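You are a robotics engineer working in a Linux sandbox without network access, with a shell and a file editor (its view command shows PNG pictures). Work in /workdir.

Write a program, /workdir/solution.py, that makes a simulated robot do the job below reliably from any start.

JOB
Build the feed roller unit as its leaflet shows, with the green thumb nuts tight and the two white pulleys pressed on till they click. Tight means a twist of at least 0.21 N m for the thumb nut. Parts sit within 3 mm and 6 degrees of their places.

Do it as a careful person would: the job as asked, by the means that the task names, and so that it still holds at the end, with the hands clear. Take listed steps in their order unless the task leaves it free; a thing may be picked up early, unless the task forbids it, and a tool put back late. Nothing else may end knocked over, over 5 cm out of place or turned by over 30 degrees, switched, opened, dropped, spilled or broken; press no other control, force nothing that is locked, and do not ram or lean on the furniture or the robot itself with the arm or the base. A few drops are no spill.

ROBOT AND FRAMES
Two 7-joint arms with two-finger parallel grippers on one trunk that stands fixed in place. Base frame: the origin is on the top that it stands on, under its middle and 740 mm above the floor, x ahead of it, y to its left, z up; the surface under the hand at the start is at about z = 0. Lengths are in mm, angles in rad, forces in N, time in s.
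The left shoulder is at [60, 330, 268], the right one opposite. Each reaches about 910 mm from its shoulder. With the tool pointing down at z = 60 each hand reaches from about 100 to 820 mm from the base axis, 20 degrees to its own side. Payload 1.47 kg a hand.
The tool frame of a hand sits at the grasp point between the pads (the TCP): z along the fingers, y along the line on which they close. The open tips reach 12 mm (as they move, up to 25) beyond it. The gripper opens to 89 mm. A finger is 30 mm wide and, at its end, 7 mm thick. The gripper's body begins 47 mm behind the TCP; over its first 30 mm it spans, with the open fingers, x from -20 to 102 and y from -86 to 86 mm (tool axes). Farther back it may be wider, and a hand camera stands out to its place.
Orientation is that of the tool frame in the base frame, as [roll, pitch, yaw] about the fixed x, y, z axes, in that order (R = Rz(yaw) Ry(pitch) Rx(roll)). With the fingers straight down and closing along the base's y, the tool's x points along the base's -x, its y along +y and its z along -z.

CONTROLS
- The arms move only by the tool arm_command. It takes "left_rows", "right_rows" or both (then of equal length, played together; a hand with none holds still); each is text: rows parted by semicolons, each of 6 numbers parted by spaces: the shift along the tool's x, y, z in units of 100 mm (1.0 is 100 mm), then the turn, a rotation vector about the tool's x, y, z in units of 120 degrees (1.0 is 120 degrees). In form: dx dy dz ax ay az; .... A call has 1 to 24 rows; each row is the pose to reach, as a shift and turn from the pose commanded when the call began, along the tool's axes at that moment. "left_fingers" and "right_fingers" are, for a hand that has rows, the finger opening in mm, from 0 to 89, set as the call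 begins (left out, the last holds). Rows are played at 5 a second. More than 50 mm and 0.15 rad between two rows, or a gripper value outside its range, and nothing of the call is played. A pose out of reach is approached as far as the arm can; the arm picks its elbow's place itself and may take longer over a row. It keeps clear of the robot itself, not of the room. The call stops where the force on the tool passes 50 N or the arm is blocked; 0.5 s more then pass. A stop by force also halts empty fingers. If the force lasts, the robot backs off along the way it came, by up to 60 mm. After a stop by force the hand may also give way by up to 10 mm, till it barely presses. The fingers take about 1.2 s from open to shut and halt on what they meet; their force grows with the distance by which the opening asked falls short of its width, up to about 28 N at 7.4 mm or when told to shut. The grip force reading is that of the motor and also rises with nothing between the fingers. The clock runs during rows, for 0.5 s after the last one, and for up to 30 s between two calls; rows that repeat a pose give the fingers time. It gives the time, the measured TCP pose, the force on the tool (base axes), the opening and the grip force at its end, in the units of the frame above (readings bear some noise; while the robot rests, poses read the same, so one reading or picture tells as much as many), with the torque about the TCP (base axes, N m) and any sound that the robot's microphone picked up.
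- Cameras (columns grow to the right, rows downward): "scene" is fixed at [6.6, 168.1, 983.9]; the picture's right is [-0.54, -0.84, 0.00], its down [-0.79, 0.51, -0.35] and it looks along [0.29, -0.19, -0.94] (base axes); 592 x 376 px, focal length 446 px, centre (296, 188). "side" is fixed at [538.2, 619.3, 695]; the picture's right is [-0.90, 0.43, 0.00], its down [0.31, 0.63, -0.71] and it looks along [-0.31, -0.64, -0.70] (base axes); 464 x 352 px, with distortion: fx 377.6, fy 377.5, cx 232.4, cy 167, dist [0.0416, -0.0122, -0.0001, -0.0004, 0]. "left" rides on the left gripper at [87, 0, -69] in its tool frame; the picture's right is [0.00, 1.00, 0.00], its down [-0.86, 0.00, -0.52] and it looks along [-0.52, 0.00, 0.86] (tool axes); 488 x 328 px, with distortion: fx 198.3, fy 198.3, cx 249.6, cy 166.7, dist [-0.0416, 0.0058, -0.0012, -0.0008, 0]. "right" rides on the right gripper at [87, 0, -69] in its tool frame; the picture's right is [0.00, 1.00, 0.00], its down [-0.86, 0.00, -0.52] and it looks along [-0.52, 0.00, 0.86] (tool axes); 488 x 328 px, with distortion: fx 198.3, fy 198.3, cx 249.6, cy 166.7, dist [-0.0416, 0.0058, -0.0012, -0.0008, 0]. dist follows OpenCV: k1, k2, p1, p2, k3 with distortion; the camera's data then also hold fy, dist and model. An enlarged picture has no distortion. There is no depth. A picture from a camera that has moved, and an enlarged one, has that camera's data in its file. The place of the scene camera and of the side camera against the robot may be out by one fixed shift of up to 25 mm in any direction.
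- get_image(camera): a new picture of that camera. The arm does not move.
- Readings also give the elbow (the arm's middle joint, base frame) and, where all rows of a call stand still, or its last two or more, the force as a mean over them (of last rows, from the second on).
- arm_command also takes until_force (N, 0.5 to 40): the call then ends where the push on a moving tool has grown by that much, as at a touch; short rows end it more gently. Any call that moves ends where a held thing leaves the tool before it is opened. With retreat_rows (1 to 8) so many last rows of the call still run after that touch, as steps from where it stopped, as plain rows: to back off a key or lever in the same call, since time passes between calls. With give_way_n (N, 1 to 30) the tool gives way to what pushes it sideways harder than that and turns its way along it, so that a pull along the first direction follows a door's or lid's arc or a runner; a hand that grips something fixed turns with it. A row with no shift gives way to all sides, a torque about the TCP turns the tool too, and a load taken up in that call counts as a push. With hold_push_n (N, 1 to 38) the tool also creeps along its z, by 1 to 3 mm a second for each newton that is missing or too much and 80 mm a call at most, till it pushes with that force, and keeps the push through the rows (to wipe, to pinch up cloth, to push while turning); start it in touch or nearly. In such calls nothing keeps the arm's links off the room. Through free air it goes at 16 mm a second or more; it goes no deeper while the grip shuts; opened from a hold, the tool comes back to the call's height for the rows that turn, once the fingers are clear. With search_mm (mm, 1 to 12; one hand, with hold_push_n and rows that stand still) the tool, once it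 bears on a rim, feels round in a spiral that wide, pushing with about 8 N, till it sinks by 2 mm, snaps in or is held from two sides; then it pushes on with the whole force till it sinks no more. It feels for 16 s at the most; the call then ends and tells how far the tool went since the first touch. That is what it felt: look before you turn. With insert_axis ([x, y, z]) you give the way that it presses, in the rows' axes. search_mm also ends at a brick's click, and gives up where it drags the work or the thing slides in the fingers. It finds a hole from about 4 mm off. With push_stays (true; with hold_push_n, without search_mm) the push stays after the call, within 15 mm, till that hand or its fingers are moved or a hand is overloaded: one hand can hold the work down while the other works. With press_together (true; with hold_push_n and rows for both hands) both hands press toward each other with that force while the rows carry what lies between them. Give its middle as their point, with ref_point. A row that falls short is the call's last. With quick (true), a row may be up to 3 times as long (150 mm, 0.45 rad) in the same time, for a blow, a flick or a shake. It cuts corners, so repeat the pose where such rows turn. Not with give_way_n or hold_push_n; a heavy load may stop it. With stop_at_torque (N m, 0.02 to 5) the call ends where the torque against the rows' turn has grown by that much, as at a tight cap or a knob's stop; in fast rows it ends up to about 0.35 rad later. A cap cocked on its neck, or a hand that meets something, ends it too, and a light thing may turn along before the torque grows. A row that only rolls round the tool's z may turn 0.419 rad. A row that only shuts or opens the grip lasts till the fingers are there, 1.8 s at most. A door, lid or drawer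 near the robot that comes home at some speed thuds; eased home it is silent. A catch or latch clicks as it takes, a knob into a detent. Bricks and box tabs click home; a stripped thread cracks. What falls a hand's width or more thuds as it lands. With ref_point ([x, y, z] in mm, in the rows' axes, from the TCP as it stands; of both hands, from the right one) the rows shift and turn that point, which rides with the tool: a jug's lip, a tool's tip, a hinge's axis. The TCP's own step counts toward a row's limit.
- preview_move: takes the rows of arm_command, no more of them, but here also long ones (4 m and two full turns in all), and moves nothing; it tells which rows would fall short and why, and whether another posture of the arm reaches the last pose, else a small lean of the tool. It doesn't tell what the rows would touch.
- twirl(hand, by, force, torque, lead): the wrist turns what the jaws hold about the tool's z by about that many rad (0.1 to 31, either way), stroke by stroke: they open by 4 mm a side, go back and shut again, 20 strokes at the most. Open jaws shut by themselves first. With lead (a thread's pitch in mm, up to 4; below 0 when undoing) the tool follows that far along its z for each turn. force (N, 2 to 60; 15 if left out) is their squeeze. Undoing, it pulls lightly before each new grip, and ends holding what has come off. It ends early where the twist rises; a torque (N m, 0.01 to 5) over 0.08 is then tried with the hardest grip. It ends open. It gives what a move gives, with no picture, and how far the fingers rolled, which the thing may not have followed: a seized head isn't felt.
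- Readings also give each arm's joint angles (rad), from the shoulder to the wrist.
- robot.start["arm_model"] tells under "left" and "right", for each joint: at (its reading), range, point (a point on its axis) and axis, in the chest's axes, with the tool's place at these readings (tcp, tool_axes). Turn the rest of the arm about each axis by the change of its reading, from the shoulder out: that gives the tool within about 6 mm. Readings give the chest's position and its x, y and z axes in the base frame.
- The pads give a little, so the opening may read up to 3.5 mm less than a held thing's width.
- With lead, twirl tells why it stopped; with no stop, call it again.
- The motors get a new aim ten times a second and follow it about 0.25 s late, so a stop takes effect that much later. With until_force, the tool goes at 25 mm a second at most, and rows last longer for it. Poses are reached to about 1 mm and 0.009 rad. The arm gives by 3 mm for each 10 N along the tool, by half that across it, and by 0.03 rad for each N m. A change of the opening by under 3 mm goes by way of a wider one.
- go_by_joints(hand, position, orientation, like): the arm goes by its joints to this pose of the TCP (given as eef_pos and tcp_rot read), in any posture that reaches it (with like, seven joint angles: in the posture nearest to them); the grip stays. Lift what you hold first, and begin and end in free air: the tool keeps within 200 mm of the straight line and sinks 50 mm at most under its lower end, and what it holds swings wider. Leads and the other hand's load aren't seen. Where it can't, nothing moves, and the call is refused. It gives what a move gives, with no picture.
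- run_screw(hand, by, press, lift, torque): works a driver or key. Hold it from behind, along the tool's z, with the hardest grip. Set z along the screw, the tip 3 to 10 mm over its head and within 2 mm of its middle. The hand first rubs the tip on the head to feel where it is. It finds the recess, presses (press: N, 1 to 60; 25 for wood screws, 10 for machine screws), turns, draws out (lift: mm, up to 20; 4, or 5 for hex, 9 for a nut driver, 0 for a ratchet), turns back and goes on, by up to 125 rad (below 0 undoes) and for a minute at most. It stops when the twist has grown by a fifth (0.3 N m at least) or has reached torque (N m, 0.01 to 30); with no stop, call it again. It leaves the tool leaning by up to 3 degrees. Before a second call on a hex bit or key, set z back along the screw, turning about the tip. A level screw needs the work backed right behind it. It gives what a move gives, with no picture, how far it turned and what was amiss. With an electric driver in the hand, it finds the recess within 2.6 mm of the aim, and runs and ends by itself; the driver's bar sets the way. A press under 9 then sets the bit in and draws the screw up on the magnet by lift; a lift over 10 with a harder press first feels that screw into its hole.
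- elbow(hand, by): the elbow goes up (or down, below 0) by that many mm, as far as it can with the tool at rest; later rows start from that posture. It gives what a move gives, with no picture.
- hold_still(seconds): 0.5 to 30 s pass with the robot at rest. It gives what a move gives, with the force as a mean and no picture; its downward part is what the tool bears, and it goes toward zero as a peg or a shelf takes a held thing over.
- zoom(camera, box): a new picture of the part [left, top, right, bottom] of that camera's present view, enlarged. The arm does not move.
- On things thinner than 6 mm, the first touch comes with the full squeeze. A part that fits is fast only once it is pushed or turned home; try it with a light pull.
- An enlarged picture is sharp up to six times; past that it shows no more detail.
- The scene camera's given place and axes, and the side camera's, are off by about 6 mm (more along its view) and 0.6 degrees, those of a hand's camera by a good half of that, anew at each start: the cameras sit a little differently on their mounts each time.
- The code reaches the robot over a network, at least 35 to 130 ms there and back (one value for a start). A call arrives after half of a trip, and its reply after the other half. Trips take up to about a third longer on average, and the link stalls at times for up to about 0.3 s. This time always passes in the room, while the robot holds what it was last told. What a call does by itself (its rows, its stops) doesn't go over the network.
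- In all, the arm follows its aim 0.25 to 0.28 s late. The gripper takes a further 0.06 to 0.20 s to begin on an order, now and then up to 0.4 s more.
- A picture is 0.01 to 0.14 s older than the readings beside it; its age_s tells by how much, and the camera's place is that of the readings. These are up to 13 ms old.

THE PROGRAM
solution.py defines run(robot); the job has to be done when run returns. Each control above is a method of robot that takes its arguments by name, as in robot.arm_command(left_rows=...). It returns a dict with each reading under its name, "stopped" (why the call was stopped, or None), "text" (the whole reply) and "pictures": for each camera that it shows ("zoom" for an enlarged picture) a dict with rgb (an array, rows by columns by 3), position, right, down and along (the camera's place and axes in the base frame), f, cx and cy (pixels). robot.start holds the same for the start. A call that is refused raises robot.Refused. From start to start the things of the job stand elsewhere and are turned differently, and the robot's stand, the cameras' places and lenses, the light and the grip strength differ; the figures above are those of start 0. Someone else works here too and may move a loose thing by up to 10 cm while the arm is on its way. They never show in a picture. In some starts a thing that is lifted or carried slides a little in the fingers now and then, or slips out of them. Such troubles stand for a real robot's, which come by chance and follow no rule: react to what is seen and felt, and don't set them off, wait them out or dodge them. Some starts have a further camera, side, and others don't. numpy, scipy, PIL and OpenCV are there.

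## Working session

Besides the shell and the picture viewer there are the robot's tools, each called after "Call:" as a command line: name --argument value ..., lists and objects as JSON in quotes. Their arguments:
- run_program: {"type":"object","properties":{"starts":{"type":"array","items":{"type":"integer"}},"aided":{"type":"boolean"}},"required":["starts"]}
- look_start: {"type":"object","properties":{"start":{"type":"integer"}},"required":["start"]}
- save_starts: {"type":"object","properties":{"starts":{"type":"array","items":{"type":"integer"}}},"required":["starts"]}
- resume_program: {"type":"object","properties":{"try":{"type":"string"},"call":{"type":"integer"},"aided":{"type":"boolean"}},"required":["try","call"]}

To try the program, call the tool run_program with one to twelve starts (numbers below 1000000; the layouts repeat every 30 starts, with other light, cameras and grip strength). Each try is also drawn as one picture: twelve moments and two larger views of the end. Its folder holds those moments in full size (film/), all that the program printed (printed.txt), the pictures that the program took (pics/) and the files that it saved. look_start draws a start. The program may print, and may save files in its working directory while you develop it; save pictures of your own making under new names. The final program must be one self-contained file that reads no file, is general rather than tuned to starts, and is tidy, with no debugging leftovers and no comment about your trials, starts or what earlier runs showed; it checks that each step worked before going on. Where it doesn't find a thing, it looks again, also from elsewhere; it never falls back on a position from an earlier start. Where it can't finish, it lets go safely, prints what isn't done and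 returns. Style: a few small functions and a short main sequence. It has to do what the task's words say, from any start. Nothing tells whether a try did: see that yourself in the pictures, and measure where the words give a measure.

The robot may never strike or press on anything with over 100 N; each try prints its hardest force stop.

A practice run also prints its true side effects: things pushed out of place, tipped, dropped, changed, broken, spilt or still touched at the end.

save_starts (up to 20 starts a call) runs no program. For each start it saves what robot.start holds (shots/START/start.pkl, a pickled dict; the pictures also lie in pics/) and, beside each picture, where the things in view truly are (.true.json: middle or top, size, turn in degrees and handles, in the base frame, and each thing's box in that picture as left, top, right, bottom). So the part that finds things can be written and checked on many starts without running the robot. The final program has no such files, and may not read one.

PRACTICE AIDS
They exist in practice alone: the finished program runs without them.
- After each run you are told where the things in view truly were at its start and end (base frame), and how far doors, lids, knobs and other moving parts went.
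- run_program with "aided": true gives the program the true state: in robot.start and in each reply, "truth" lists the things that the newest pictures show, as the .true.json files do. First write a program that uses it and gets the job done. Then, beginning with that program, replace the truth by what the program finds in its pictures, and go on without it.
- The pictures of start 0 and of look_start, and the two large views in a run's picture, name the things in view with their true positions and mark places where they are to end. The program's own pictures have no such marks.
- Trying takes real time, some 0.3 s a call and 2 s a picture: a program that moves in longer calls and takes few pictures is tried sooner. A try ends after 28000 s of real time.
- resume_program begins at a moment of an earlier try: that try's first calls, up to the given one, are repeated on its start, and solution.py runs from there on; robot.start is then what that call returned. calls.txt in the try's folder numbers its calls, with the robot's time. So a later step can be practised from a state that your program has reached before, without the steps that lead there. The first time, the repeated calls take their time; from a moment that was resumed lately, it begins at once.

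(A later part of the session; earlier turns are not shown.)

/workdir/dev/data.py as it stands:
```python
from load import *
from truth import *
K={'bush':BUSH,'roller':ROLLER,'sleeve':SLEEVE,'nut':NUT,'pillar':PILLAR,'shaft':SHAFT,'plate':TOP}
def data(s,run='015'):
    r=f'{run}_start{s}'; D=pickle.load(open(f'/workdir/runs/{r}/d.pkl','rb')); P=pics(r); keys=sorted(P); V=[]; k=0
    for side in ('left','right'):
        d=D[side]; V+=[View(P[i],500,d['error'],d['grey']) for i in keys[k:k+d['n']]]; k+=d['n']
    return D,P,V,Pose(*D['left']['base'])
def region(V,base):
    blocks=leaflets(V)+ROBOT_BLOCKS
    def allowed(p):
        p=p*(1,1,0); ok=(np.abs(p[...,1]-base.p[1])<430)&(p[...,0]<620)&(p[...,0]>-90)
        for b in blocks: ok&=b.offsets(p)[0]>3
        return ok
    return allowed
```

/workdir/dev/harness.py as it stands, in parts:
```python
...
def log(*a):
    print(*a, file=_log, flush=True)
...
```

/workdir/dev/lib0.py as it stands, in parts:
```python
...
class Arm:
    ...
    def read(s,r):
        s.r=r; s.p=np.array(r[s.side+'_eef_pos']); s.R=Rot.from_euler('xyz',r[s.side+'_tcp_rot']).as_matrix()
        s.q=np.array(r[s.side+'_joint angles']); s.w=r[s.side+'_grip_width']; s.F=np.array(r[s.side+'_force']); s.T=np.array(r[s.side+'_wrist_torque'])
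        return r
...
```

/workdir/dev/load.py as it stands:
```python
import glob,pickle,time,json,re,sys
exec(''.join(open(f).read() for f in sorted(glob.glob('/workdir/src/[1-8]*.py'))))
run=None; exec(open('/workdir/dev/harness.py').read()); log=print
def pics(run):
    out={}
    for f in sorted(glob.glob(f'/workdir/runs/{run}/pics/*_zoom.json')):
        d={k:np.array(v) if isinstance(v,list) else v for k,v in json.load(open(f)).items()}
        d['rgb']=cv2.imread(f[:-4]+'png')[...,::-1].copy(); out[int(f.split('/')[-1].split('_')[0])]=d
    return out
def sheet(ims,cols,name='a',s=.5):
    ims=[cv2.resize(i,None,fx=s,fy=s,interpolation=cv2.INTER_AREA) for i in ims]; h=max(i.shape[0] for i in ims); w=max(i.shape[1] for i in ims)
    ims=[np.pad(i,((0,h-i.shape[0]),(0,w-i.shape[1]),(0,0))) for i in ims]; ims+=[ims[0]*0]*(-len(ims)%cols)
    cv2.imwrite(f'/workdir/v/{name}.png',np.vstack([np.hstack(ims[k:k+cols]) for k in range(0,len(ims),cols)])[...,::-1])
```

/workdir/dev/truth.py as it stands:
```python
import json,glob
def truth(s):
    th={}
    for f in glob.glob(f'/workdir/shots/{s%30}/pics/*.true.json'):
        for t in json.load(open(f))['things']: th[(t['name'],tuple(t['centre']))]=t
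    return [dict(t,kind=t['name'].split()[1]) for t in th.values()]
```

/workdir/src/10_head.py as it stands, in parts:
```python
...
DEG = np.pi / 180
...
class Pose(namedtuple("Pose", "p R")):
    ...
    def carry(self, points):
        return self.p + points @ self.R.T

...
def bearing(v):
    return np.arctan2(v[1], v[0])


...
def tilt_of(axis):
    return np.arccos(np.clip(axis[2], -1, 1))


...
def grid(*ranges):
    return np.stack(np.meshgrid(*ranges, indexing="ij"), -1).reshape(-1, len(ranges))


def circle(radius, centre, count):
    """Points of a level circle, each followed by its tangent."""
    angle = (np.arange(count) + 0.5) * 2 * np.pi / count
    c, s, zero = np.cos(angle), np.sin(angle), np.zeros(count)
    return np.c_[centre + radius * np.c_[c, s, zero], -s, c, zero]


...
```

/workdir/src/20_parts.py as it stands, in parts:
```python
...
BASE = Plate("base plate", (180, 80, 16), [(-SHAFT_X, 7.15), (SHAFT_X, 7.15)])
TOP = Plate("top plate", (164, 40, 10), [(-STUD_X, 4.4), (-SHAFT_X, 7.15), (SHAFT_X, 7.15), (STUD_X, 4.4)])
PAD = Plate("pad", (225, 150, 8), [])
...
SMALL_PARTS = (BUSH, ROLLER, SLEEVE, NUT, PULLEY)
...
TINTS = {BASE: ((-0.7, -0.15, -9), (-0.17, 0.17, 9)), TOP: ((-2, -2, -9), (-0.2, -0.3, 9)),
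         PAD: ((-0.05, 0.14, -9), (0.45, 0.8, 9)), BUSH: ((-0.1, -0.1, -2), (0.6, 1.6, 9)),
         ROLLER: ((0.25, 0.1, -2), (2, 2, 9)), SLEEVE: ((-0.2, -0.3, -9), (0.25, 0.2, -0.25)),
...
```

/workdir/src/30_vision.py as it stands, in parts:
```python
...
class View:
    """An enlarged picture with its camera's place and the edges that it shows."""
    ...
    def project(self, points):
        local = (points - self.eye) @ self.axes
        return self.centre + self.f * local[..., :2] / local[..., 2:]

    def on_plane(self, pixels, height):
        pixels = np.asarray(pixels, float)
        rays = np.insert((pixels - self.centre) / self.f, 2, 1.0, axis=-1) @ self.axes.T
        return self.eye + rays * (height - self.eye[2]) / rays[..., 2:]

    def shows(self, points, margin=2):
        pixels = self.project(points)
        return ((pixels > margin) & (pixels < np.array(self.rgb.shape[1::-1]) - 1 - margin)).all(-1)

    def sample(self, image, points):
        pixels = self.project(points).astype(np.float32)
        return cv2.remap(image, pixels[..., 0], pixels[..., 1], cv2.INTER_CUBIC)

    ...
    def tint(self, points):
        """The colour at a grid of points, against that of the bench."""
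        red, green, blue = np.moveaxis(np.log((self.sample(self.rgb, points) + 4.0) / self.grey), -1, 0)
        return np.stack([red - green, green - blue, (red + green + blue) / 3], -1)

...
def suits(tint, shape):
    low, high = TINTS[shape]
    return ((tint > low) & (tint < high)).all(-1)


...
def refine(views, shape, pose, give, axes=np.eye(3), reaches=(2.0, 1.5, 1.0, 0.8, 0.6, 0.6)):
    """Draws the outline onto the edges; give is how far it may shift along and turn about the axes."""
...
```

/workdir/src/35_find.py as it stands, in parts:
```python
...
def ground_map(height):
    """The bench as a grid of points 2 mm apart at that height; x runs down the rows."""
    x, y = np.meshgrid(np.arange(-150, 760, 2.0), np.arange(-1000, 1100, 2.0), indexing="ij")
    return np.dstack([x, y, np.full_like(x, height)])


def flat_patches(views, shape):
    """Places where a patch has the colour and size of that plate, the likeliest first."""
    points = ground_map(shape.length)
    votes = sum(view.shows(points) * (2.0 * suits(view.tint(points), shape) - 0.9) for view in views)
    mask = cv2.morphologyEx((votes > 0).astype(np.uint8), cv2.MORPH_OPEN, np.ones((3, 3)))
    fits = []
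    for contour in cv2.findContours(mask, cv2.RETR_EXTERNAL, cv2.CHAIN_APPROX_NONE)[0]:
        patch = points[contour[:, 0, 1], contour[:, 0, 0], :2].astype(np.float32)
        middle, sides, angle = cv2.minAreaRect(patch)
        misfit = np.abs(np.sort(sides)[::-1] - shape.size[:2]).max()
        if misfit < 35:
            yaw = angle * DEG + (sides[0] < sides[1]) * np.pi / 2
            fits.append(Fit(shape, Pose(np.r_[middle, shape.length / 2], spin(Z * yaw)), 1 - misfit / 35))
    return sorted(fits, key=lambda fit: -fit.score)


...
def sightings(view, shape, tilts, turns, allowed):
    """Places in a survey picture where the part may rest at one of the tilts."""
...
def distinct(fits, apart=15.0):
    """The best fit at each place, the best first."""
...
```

View /workdir/start0/pics/000_scene.png

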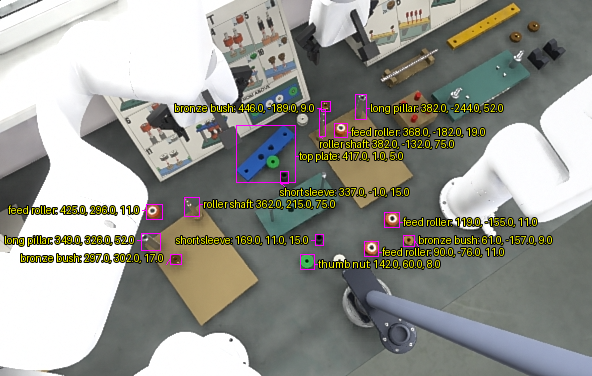

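```bash
cd /workdir/dev; cat >> data.py <<'EOF'
def closes(s,run='015'):
    D,P,V,base=data(s,run); keys=sorted(P); n=sum(len(c[2]) for c in D['close']); keys=keys[-n:]; out=[]
    for t,side,ns in D['close']:
        d=D[side]; out.append((t,side,[View(P[k],250,d['error'],d['grey']) for k in keys[:len(ns)]])); keys=keys[len(ns):]
    return out
STARTS=(3,7,8,9,13,15,21,24)
EOF
cat > t_x.py <<'EOF'
from data import *
ims=[]
for s in (3,9,13,24):
    D,P,V,base=data(s); row=[]
    for t in truth(s):
        if t['kind']!='shaft': continue
        c=np.array(t['centre']); n=0
        for v in V:
            if v.shows(c-50*Z,10) and v.shows(c+30*Z,10) and n<3:
                u,w=v.project(c); row.append(cv2.resize(cv2.getRectSubPix(v.rgb,(120,120),(u,w)),None,fx=2,fy=2,interpolation=cv2.INTER_CUBIC)); n+=1
    row=(row+[row[0]*0]*6)[:5]
    for t,side,vs in closes(s):
        if t['kind']=='shaft':
            for v in vs[:2]: row.append(cv2.resize(v.rgb[:,80:407],(240,240),interpolation=cv2.INTER_AREA))
    ims+=(row+[row[0]*0]*7)[:7]
sheet(ims,7,s=1)
EOF
python3 t_x.py; python3 - <<'EOF'
import sys; sys.path.insert(0,'/workdir/dev')
from truth import *
for s in range(30):
    print(s,[(t['kind'],t['centre'],t.get('tilt')) for t in truth(s) if t['kind'] in('shaft','pillar')])
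EOF
```

```text
0 [('shaft', [362.0, 215.0, 75.0], 0), ('pillar', [349.0, 326.0, 52.0], 0), ('shaft', [382.0, -132.0, 75.0], 0), ('pillar', [382.0, -244.0, 52.0], 0)]
1 [('shaft', [382.0, -48.0, 75.0], 0), ('pillar', [382.0, 64.0, 52.0], 0), ('shaft', [382.0, -332.0, 75.0], 0), ('pillar', [382.0, -444.0, 52.0], 0)]
2 [('shaft', [382.0, -48.0, 75.0], 0), ('pillar', [381.0, 64.0, 52.0], 0), ('shaft', [382.0, -332.0, 75.0], 0), ('pillar', [382.0, -444.0, 52.0], 0)]
3 [('shaft', [331.0, 252.0, 75.0], 0), ('pillar', [331.0, 364.0, 52.0], 0), ('shaft', [353.0, -28.0, 75.0], 0), ('pillar', [346.0, -139.0, 52.0], 0)]
4 [('shaft', [333.0, -40.0, 75.0], 0), ('pillar', [327.0, 72.0, 52.0], 0), ('shaft', [382.0, -332.0, 75.0], 0), ('pillar', [382.0, -444.0, 52.0], 0)]
5 [('shaft', [381.0, 552.0, 75.0], 0), ('pillar', [381.0, 664.0, 52.0], 0), ('shaft', [378.0, 264.0, 75.0], 0), ('pillar', [369.0, 152.0, 52.0], 0)]
6 [('shaft', [381.0, 52.0, 75.0], 0), ('pillar', [381.0, 164.0, 52.0], 0), ('shaft', [382.0, -232.0, 75.0], 0), ('pillar', [382.0, -344.0, 52.0], 0)]
7 [('shaft', [382.0, -148.0, 75.0], 0), ('pillar', [382.0, -36.0, 52.0], 0), ('shaft', [315.0, -427.0, 75.0], 0), ('pillar', [319.0, -539.0, 52.0], 0)]
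8 [('shaft', [381.0, 152.0, 75.0], 0), ('pillar', [381.0, 264.0, 52.0], 0), ('shaft', [372.0, -117.0, 75.0], 0), ('pillar', [375.0, -229.0, 52.0], 0)]
9 [('shaft', [328.0, 316.0, 75.0], 0), ('pillar', [324.0, 428.0, 52.0], 0), ('shaft', [266.0, 30.0, 75.0], 0), ('pillar', [283.0, -81.0, 52.0], 0)]
10 [('shaft', [382.0, 252.0, 75.0], 0), ('pillar', [382.0, 364.0, 52.0], 0), ('shaft', [382.0, -32.0, 75.0], 0), ('pillar', [382.0, -144.0, 52.0], 0)]
11 [('shaft', [381.0, 252.0, 75.0], 0), ('pillar', [381.0, 364.0, 52.0], 0), ('shaft', [405.0, -49.0, 75.0], 0), ('pillar', [398.0, -161.0, 52.0], 0)]
12 [('shaft', [369.0, 88.0, 75.0], 0), ('pillar', [374.0, 200.0, 52.0], 0), ('shaft', [382.0, -182.0, 75.0], 0), ('pillar', [382.0, -294.0, 52.0], 0)]
13 [('shaft', [382.0, 652.0, 75.0], 0), ('pillar', [382.0, 764.0, 52.0], 0), ('shaft', [356.0, 362.0, 75.0], 0), ('pillar', [346.0, 250.0, 52.0], 0)]
14 [('shaft', [360.0, 45.0, 75.0], 0), ('pillar', [363.0, 157.0, 52.0], 0), ('shaft', [382.0, -232.0, 75.0], 0), ('pillar', [382.0, -344.0, 52.0], 0)]
15 [('shaft', [381.0, 152.0, 75.0], 0), ('pillar', [381.0, 264.0, 52.0], 0), ('shaft', [382.0, -132.0, 75.0], 0), ('pillar', [382.0, -244.0, 52.0], 0)]
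16 [('shaft', [392.0, 544.0, 75.0], 0), ('pillar', [392.0, 656.0, 52.0], 0), ('shaft', [382.0, 268.0, 75.0], 0), ('pillar', [382.0, 156.0, 52.0], 0)]
17 [('shaft', [382.0, 552.0, 75.0], 0), ('pillar', [382.0, 664.0, 52.0], 0), ('shaft', [361.0, 280.0, 75.0], 0), ('pillar', [364.0, 168.0, 52.0], 0)]
18 [('shaft', [396.0, -159.0, 75.0], 0), ('pillar', [415.0, -48.0, 52.0], 0), ('shaft', [382.0, -432.0, 75.0], 0), ('pillar', [382.0, -544.0, 52.0], 0)]
19 [('shaft', [391.0, -30.0, 75.0], 0), ('pillar', [382.0, 82.0, 52.0], 0), ('shaft', [395.0, -344.0, 75.0], 0), ('pillar', [412.0, -455.0, 52.0], 0)]
20 [('shaft', [286.0, 68.0, 75.0], 0), ('pillar', [323.0, 173.0, 52.0], 0), ('shaft', [382.0, -237.0, 75.0], 0), ('pillar', [378.0, -349.0, 52.0], 0)]
21 [('shaft', [381.0, 152.0, 75.0], 0), ('pillar', [381.0, 264.0, 52.0], 0), ('shaft', [379.0, -172.0, 75.0], 0), ('pillar', [372.0, -283.0, 52.0], 0)]
22 [('shaft', [381.0, 152.0, 75.0], 0), ('pillar', [381.0, 264.0, 52.0], 0), ('shaft', [382.0, -132.0, 75.0], 0), ('pillar', [382.0, -244.0, 52.0], 0)]
23 [('shaft', [381.0, 552.0, 75.0], 0), ('pillar', [381.0, 664.0, 52.0], 0), ('shaft', [381.0, 268.0, 75.0], 0), ('pillar', [381.0, 156.0, 52.0], 0)]
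24 [('shaft', [346.0, 155.0, 75.0], 0), ('pillar', [335.0, 266.0, 52.0], 0), ('shaft', [332.0, -182.0, 75.0], 0), ('pillar', [332.0, -294.0, 52.0], 0)]
25 [('shaft', [367.0, 307.0, 75.0], 0), ('pillar', [362.0, 419.0, 52.0], 0), ('shaft', [382.0, -32.0, 75.0], 0), ('pillar', [382.0, -144.0, 52.0], 0)]
26 [('shaft', [331.0, 102.0, 75.0], 0), ('pillar', [331.0, 214.0, 52.0], 0), ('shaft', [332.0, -182.0, 75.0], 0), ('pillar', [332.0, -294.0, 52.0], 0)]
27 [('shaft', [382.0, -48.0, 75.0], 0), ('pillar', [381.0, 64.0, 52.0], 0), ('shaft', [410.0, -349.0, 75.0], 0), ('pillar', [415.0, -460.0, 52.0], 0)]
28 [('shaft', [382.0, 52.0, 75.0], 0), ('pillar', [382.0, 164.0, 52.0], 0), ('shaft', [365.0, -230.0, 75.0], 0), ('pillar', [362.0, -342.0, 52.0], 0)]
29 [('shaft', [374.0, 244.0, 75.0], 0), ('pillar', [374.0, 356.0, 52.0], 0), ('shaft', [374.0, -55.0, 75.0], 0), ('pillar', [353.0, -165.0, 52.0], 0)]
```

View /workdir/v/a.png

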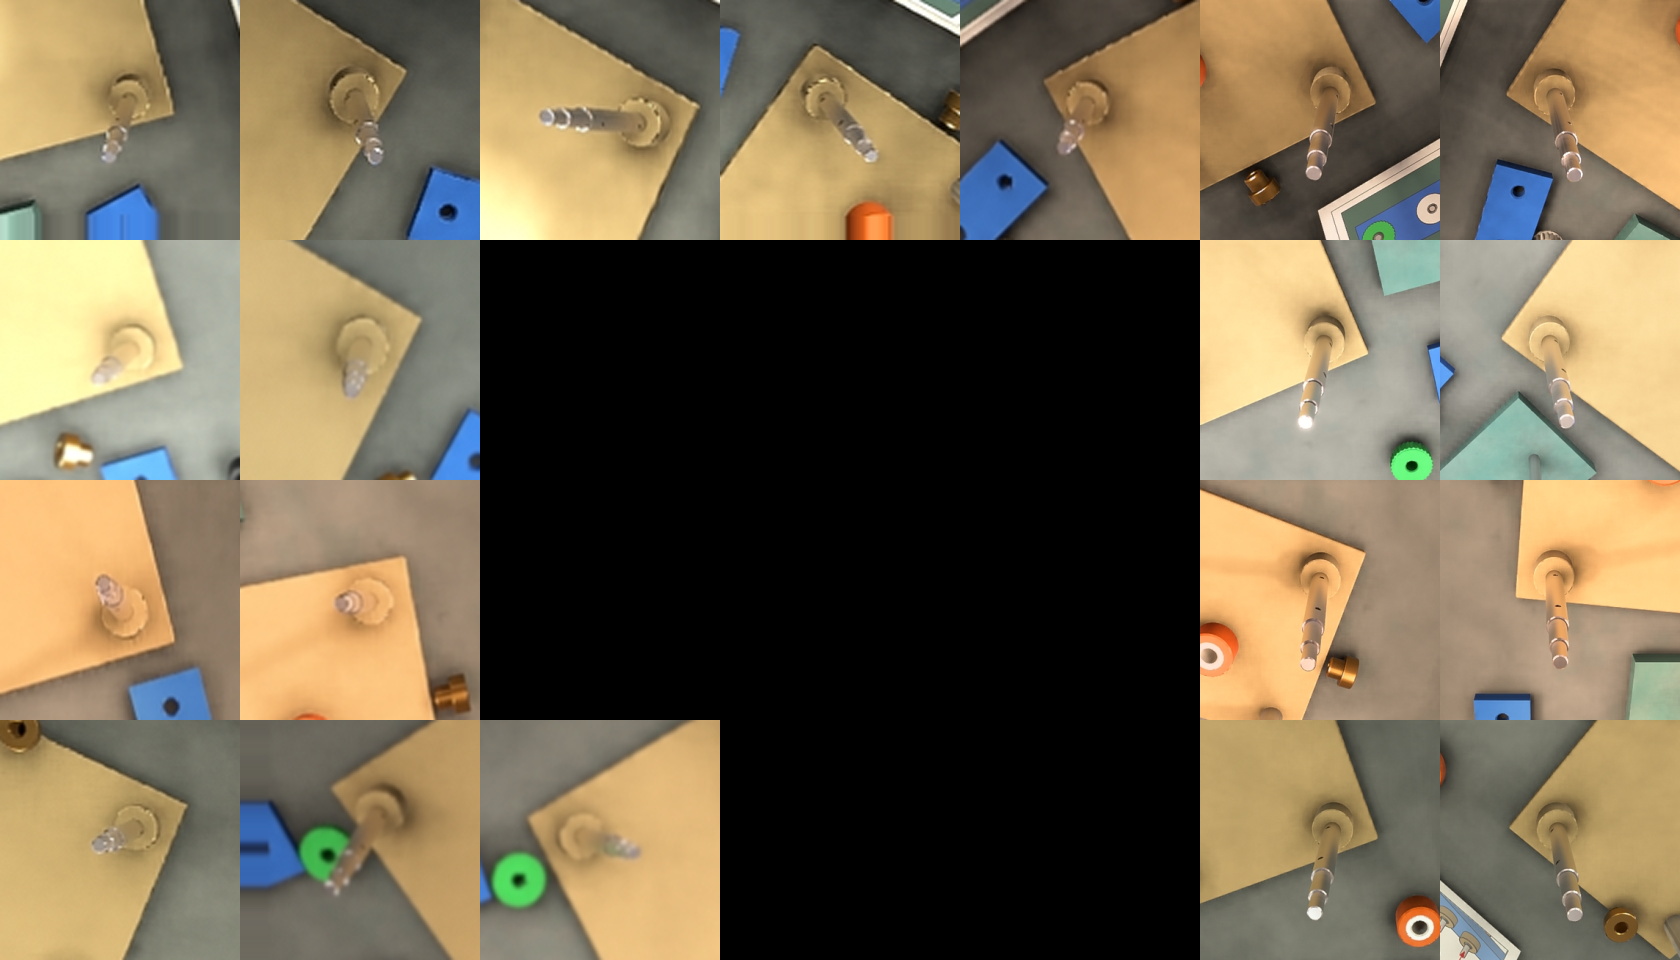

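```bash
cd /workdir/dev; cat >> data.py <<'EOF'
def mosaic(V,h=0.):
    G=ground_map(h); best=np.full(G.shape[:2],1e9); im=np.zeros(G.shape,np.uint8)
    for v in V:
        d=np.linalg.norm(v.project(G)-[244,163],axis=-1)+1e9*~v.shows(G); m=d<best; best[m]=d[m]; im[m]=(v.sample(v.rgb,G)/v.grey).clip(0,255)[m]
    return im
def px(x,y): return int((y+1000)/2),int((x+150)/2)
EOF
cat > t_pad.py <<'EOF'
from data import *
ims=[]
for s in STARTS:
    D,P,V,base=data(s); im=mosaic(V,8.)
    points=ground_map(8.); votes = sum(view.shows(points) * (2.0 * suits(view.tint(points), PAD) - 0.9) for view in V)
    m=(votes>0).astype(np.uint8); cs=cv2.findContours(m,cv2.RETR_LIST,cv2.CHAIN_APPROX_NONE)[0]; cv2.drawContours(im,cs,-1,(255,0,255),1)
    print(s,[(x.pose.p[:2].round().tolist(),round(bearing(x.pose.R[:,0])/DEG),round(float(x.score),2)) for x in flat_patches(V,PAD)])
    c=px(0,base.p[1])[0]; im=np.pad(im,((0,0),(300,300),(0,0)))[20:380,c+300-280:c+300+280]
    ims.append(im[::-1,::-1])
sheet(ims,3,s=1)
EOF
python3 t_pad.py
```

```text
3 [([242.0, 305.0], 180, 0.89), ([272.0, -79.0], 176, 0.23)]
7 [([290.0, -92.0], 180, 0.83)]
8 [([291.0, 208.0], 180, 0.83), ([284.0, -186.0], 1, 0.11)]
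9 [([235.0, 371.0], 1, 0.75), ([187.0, -40.0], 9, 0.72)]
13 [([289.0, 708.0], 0, 0.94), ([261.0, 313.0], 174, 0.86)]
15 [([293.0, -187.0], 0, 0.89), ([292.0, 207.0], 0, 0.89)]
21 [([292.0, 209.0], 180, 0.89), ([287.0, -221.0], 177, 0.78)]
24 [([241.0, -237.0], 0, 0.89), ([256.0, 202.0], 6, 0.75)]
```

View /workdir/v/a.png

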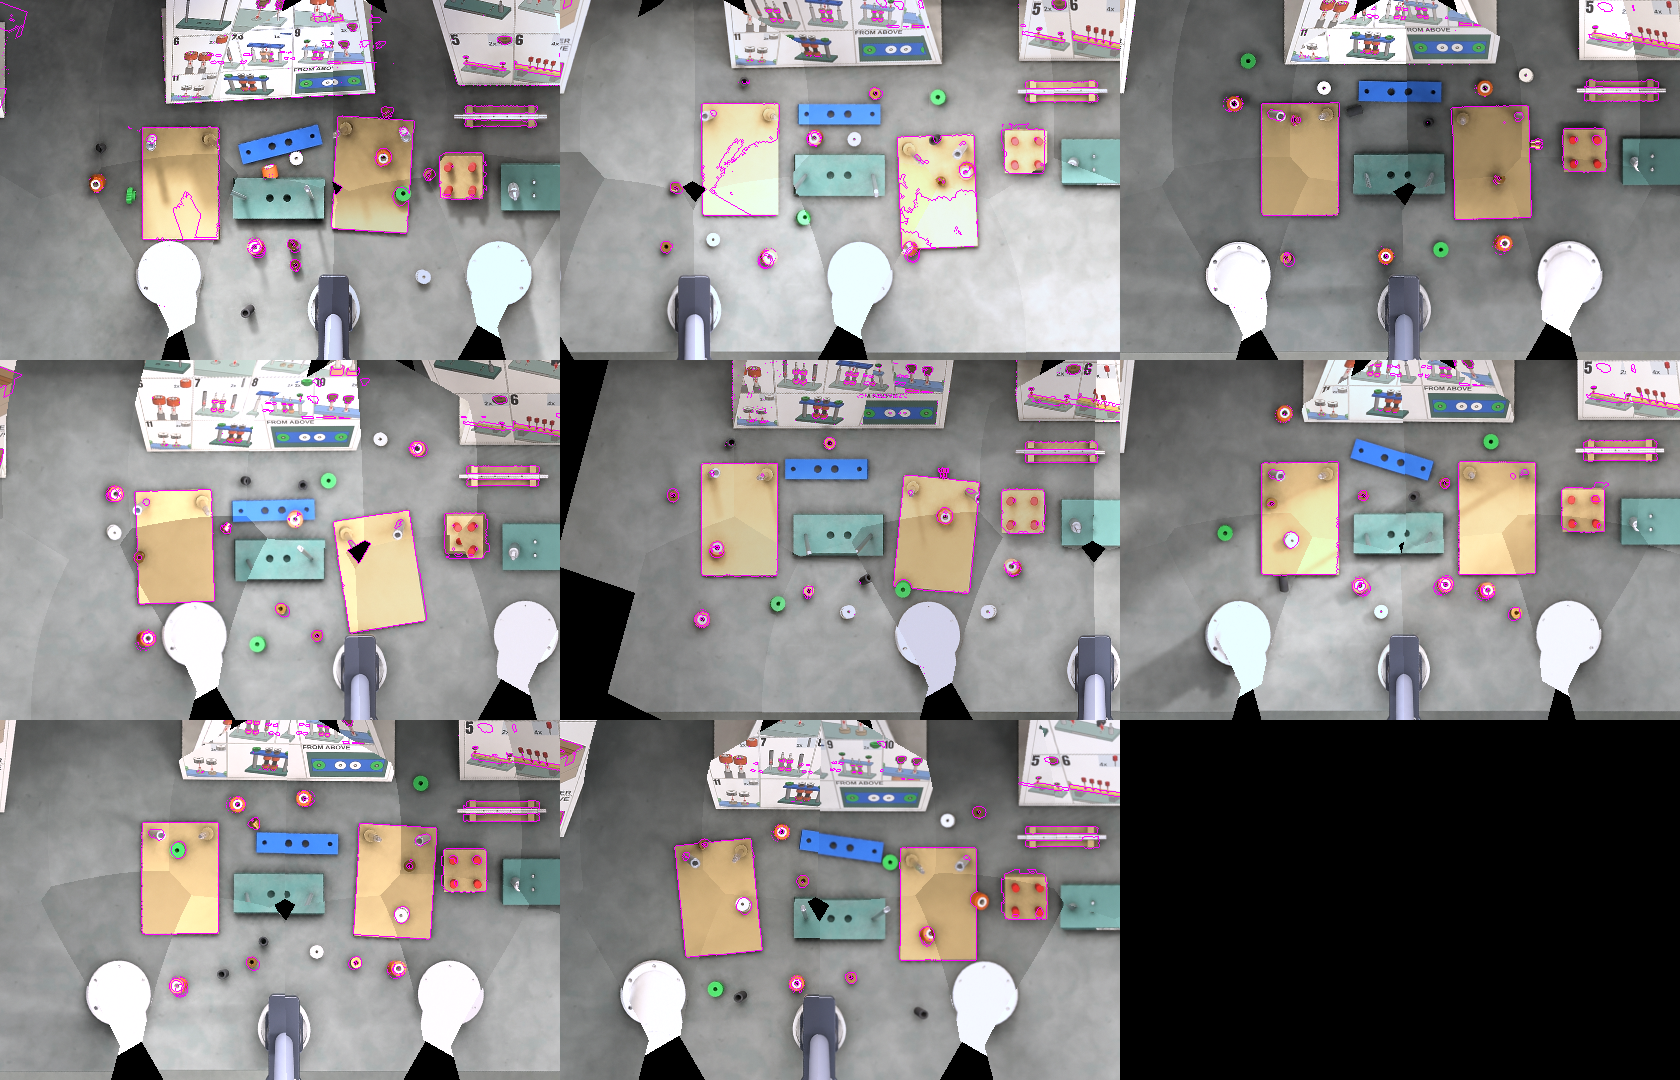

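```bash
cd /workdir; python3 - <<'EOF'
import re
s=open('src/30_vision.py').read()
s=s.replace('''        red, green, blue = np.moveaxis(np.log((self.sample(self.rgb, points) + 4.0) / self.grey), -1, 0)
''','''        colour = np.minimum((self.sample(self.rgb, points) + 4.0) / self.grey, 259 / self.grey.max())
        red, green, blue = np.moveaxis(np.log(colour), -1, 0)
''')
open('src/30_vision.py','w').write(s)
s=open('src/35_find.py').read()
s=s.replace('''    mask = cv2.morphologyEx((votes > 0).astype(np.uint8), cv2.MORPH_OPEN, np.ones((3, 3)))
''','''    brush = cv2.getStructuringElement(cv2.MORPH_ELLIPSE, (int(shape.size[1] / 16) * 2 + 1,) * 2)
    mask = cv2.morphologyEx((votes > 0).astype(np.uint8), cv2.MORPH_OPEN, brush)
''')
open('src/35_find.py','w').write(s)
s=open('src/20_parts.py').read()
s=s.replace("PAD: ((-0.05, 0.14, -9)","PAD: ((-0.05, 0.1, -9)")
open('src/20_parts.py','w').write(s)
EOF
cd dev; cat > t_pad.py <<'EOF'
from data import *
ims=[]
for s in STARTS:
    D,P,V,base=data(s); T=[np.array(t['centre']) for t in truth(s) if t['kind'] in('shaft','pillar')]; out=[]
    for x in flat_patches(V,PAD):
        f=refine(V,PAD,x.pose,(10,10,0,0,0,.1),reaches=(8,5,3,2,2))
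        C=f.pose.carry(grid([-93.5,93.5],[-56,56],[0.])); C=C[np.argsort(-C[:,0])[:2]]
        out.append((round(float(x.score),2),round(float(f.score),2),[min([(c-t)[:2] for t in T],key=np.linalg.norm).round(1).tolist() for c in C]))
    print(s,out,[len(flat_patches(V,sh)) for sh in (BASE,TOP)])
EOF
python3 t_pad.py; cat > t_sight.py <<'EOF'
from data import *
for s in map(int,sys.argv[1:]):
    D,P,V,base=data(s); al=region(V,base); T=truth(s); t0=time.time(); F=[]
    for sh in SMALL_PARTS:
        for v in V: F+=sightings(v,sh,(0,90) if sh.reversible else (0,90,180),12,al)
    F=distinct(F); print('start',s,'%.0fs'%(time.time()-t0))
    for sh in SMALL_PARTS:
        o=[]
        for f in [f for f in F if f.shape is sh][:7]:
            t=min(T,key=lambda t:np.linalg.norm(t['centre'][:2]-f.pose.p[:2])); d=np.linalg.norm(t['centre'][:2]-f.pose.p[:2])
            o.append('%.2f t%d %s'%(f.score,round(tilt_of(f.pose.axis)/DEG),'%s:%.0f/%d'%(t['kind'],d,t.get('tilt',0)) if d<12 else '(%d,%d)'%tuple(f.pose.p[:2])))
        print('  ',sh.name.split()[-1],' | '.join(o))
EOF
python3 t_sight.py 3 7 & python3 t_sight.py 8 9 > /tmp/o2; wait; cat /tmp/o2
```

```text
3 [(0.89, 0.05, [[4.7, -1.3], [4.6, -1.3]]), (0.86, 0.07, [[4.0, -0.5], [3.9, -1.2]])] [1, 1]
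7 [(0.83, 0.06, [[2.3, -0.7], [2.3, -0.7]])] [1, 1]
8 [(0.83, 0.06, [[3.7, 1.6], [3.4, 1.6]]), (0.8, 0.07, [[3.3, 0.0], [3.8, -0.0]])] [1, 1]
9 [(0.81, 0.07, [[3.3, -0.8], [3.7, -0.9]]), (0.72, 0.03, [[3.8, -2.2], [4.7, -2.4]])] [1, 1]
13 [(0.91, 0.04, [[1.9, -0.1], [1.7, -0.1]]), (0.83, 0.05, [[2.6, -1.1], [2.0, -0.6]])] [1, 1]
15 [(0.89, 0.05, [[4.3, 0.4], [4.2, 0.4]]), (0.89, 0.05, [[4.2, -0.6], [4.0, -0.6]])] [1, 1]
21 [(0.89, 0.06, [[4.3, 0.9], [4.3, 0.9]]), (0.79, 0.05, [[2.8, 2.4], [3.4, 1.6]])] [1, 1]
24 [(0.89, 0.04, [[2.6, 0.6], [2.2, 0.6]]), (0.76, 0.05, [[5.7, 0.5], [5.5, 0.9]])] [1, 1]
start 3 136s
   bush 0.55 t0 bush:3/0 | 0.54 t90 (157,64) | 0.52 t90 (157,47) | 0.51 t90 (371,-290) | 0.51 t90 (371,-273) | 0.51 t90 (158,91) | 0.51 t0 bush:1/0
   roller 0.80 t0 roller:1/0 | 0.74 t0 roller:3/0 | 0.67 t0 roller:2/0 | 0.44 t90 (231,-288) | 0.43 t90 (283,-288) | 0.32 t0 roller:3/90 | 0.27 t90 bush:1/90
   sleeve 0.60 t0 sleeve:3/0 | 0.58 t0 sleeve:4/0 | 0.48 t90 (162,29) | 0.47 t90 (-66,-32) | 0.44 t90 (-48,-31) | 0.44 t90 (-90,-32) | 0.42 t90 (203,-295)
   nut 0.77 t0 (217,-133) | 0.49 t90 nut:2/90 | 0.26 t90 (228,-122) | 0.06 t90 (232,-148)
   pulley 0.69 t0 (293,75) | 0.64 t0 (58,-180) | 0.60 t90 (603,328) | 0.58 t90 (343,386) | 0.58 t90 (373,-310) | 0.48 t90 (150,-130) | 0.47 t90 (152,-93)
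start 7 128s
   bush 0.72 t0 bush:2/0 | 0.67 t0 bush:3/0 | 0.64 t0 bush:3/0 | 0.59 t0 roller:3/0 | 0.56 t0 roller:2/0 | 0.54 t0 bush:3/0 | 0.48 t90 (393,-48)
   roller 0.73 t0 roller:1/0 | 0.73 t0 roller:2/0
   sleeve 0.68 t0 sleeve:2/0 | 0.67 t0 sleeve:4/0 | 0.49 t90 (-82,-33) | 0.45 t90 (-59,-33) | 0.39 t90 (370,-45) | 0.36 t90 (-16,-352) | 0.28 t90 (445,-687)
   nut 0.82 t0 nut:1/0 | 0.73 t0 (413,-486)
   pulley 0.75 t0 (129,-36) | 0.75 t0 (331,-318) | 0.57 t90 (421,-708) | 0.57 t90 (407,-251) | 0.55 t90 (406,-273) | 0.54 t90 (406,-302) | 0.52 t90 (191,-20)
start 8 134s
   bush 0.70 t0 bush:2/0 | 0.63 t0 bush:2/0 | 0.58 t0 bush:2/0 | 0.56 t90 pillar:12/0 | 0.52 t90 (518,-340) | 0.51 t90 (412,164) | 0.49 t180 (331,-336)
   roller 0.84 t0 roller:2/0 | 0.80 t0 roller:1/0 | 0.78 t0 roller:2/0 | 0.77 t0 roller:1/0
   sleeve 0.65 t0 sleeve:3/0 | 0.50 t90 (-82,-31) | 0.49 t90 (-61,-31) | 0.47 t90 (418,-2) | 0.46 t90 (419,31) | 0.45 t90 (409,-165) | 0.35 t90 pillar:12/0
   nut 0.78 t0 (110,-72) | 0.71 t0 nut:2/0
   pulley 0.81 t0 (432,159) | 0.79 t0 (457,-242) | 0.57 t90 (429,-412) | 0.52 t90 (429,-395) | 0.51 t90 (411,254) | 0.49 t90 pillar:9/0 | 0.40 t90 (-67,39)
start 9 135s
   bush 0.70 t0 bush:1/0 | 0.68 t0 bush:2/0 | 0.67 t0 bush:2/0 | 0.52 t90 (371,-243) | 0.50 t90 (388,-262) | 0.50 t90 (388,-246) | 0.48 t0 (264,275)
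   roller 0.81 t0 roller:1/0 | 0.81 t0 roller:4/0 | 0.79 t0 roller:1/0 | 0.77 t0 roller:2/0
   sleeve 0.72 t0 sleeve:5/0 | 0.71 t0 sleeve:1/0 | 0.45 t90 (-75,-34) | 0.44 t90 (-60,-33) | 0.06 t90 (155,233) | 0.06 t90 (-70,18) | 0.03 t90 (155,80)
   nut 0.82 t0 (367,63) | 0.76 t0 nut:2/0
   pulley 0.78 t0 (262,491) | 0.72 t0 (449,-42) | 0.54 t90 (373,-259) | 0.53 t90 (619,368) | 0.52 t90 (403,-261) | 0.45 t90 (372,-208) | 0.39 t90 (-29,-45)
```

```bash
cd /workdir/dev; cat > t_blob.py <<'EOF'
from data import *
def spots(view, allowed, k=11, ring=24, th=.3, q=2):
    image = np.sqrt(cv2.medianBlur(view.rgb, k).astype(np.float32))
    r = ring * view.f / 500
    contrast = [np.linalg.norm(image - cv2.warpAffine(image, np.c_[np.eye(2), shift], image.shape[1::-1], borderMode=cv2.BORDER_REPLICATE), axis=2)
                for shift in circle(r, 0, 16)[:, :2]]
    contrast = cv2.GaussianBlur(np.sort(contrast, axis=0)[q], (0, 0), 4)
    rows, columns = np.nonzero((contrast > th) & (contrast == cv2.dilate(contrast, np.ones((17, 17)))))
    places = view.on_plane(np.c_[columns, rows], 12.0)
    ok = allowed(places)
    return places[ok], contrast[rows, columns][ok]
if __name__=='__main__':
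  ims=[]
  for s in STARTS:
    D,P,V,base=data(s); al=region(V,base); im=mosaic(V,8.); t0=time.time(); S=[spots(v,al) for v in V]
    pl=np.vstack([a for a,b in S]); c=np.concatenate([b for a,b in S])
    print(s,len(pl),'%.1f'%(time.time()-t0),sorted([(round(float(c[np.linalg.norm(pl[:,:2]-t['centre'][:2],axis=1)<10].max(initial=0)),1),t['kind'],t.get('tilt',0)) for t in truth(s) if t['kind'] not in ('plate','shaft','pillar')])[:4])
    for p,k in zip(pl,c): cv2.circle(im,px(*p[:2]),int(4+2*min(k,4)),(255,0,255) if k>.8 else (0,255,255),1)
    c=px(0,base.p[1])[0]; im=np.pad(im,((0,0),(300,300),(0,0)))[20:380,c+300-280:c+300+280]
    ims.append(im[::-1,::-1])
  sheet(ims,3,s=1)
EOF
python3 t_blob.py
```

```text
3 410 2.2 [(0.0, 'roller', 0), (2.8, 'bush', 0), (3.1, 'bush', 90), (4.6, 'sleeve', 0)]
7 321 2.0 [(0.0, 'roller', 0), (0.0, 'roller', 0), (0.0, 'roller', 0), (2.6, 'bush', 0)]
8 363 1.9 [(2.5, 'sleeve', 90), (2.9, 'bush', 0), (3.2, 'bush', 0), (3.3, 'nut', 0)]
9 346 2.2 [(2.9, 'roller', 0), (3.6, 'bush', 66), (3.9, 'bush', 0), (4.0, 'nut', 0)]
13 330 2.1 [(0.0, 'roller', 0), (1.9, 'roller', 0), (2.8, 'nut', 0), (2.9, 'roller', 0)]
15 409 2.1 [(0.0, 'roller', 0), (3.2, 'bush', 0), (3.4, 'bush', 0), (4.1, 'sleeve', 0)]
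21 363 2.2 [(3.1, 'roller', 0), (3.6, 'bush', 65), (3.9, 'bush', 0), (4.2, 'roller', 0)]
24 353 2.2 [(2.6, 'bush', 0), (2.9, 'bush', 0), (3.2, 'bush', 0), (3.7, 'roller', 0)]
```

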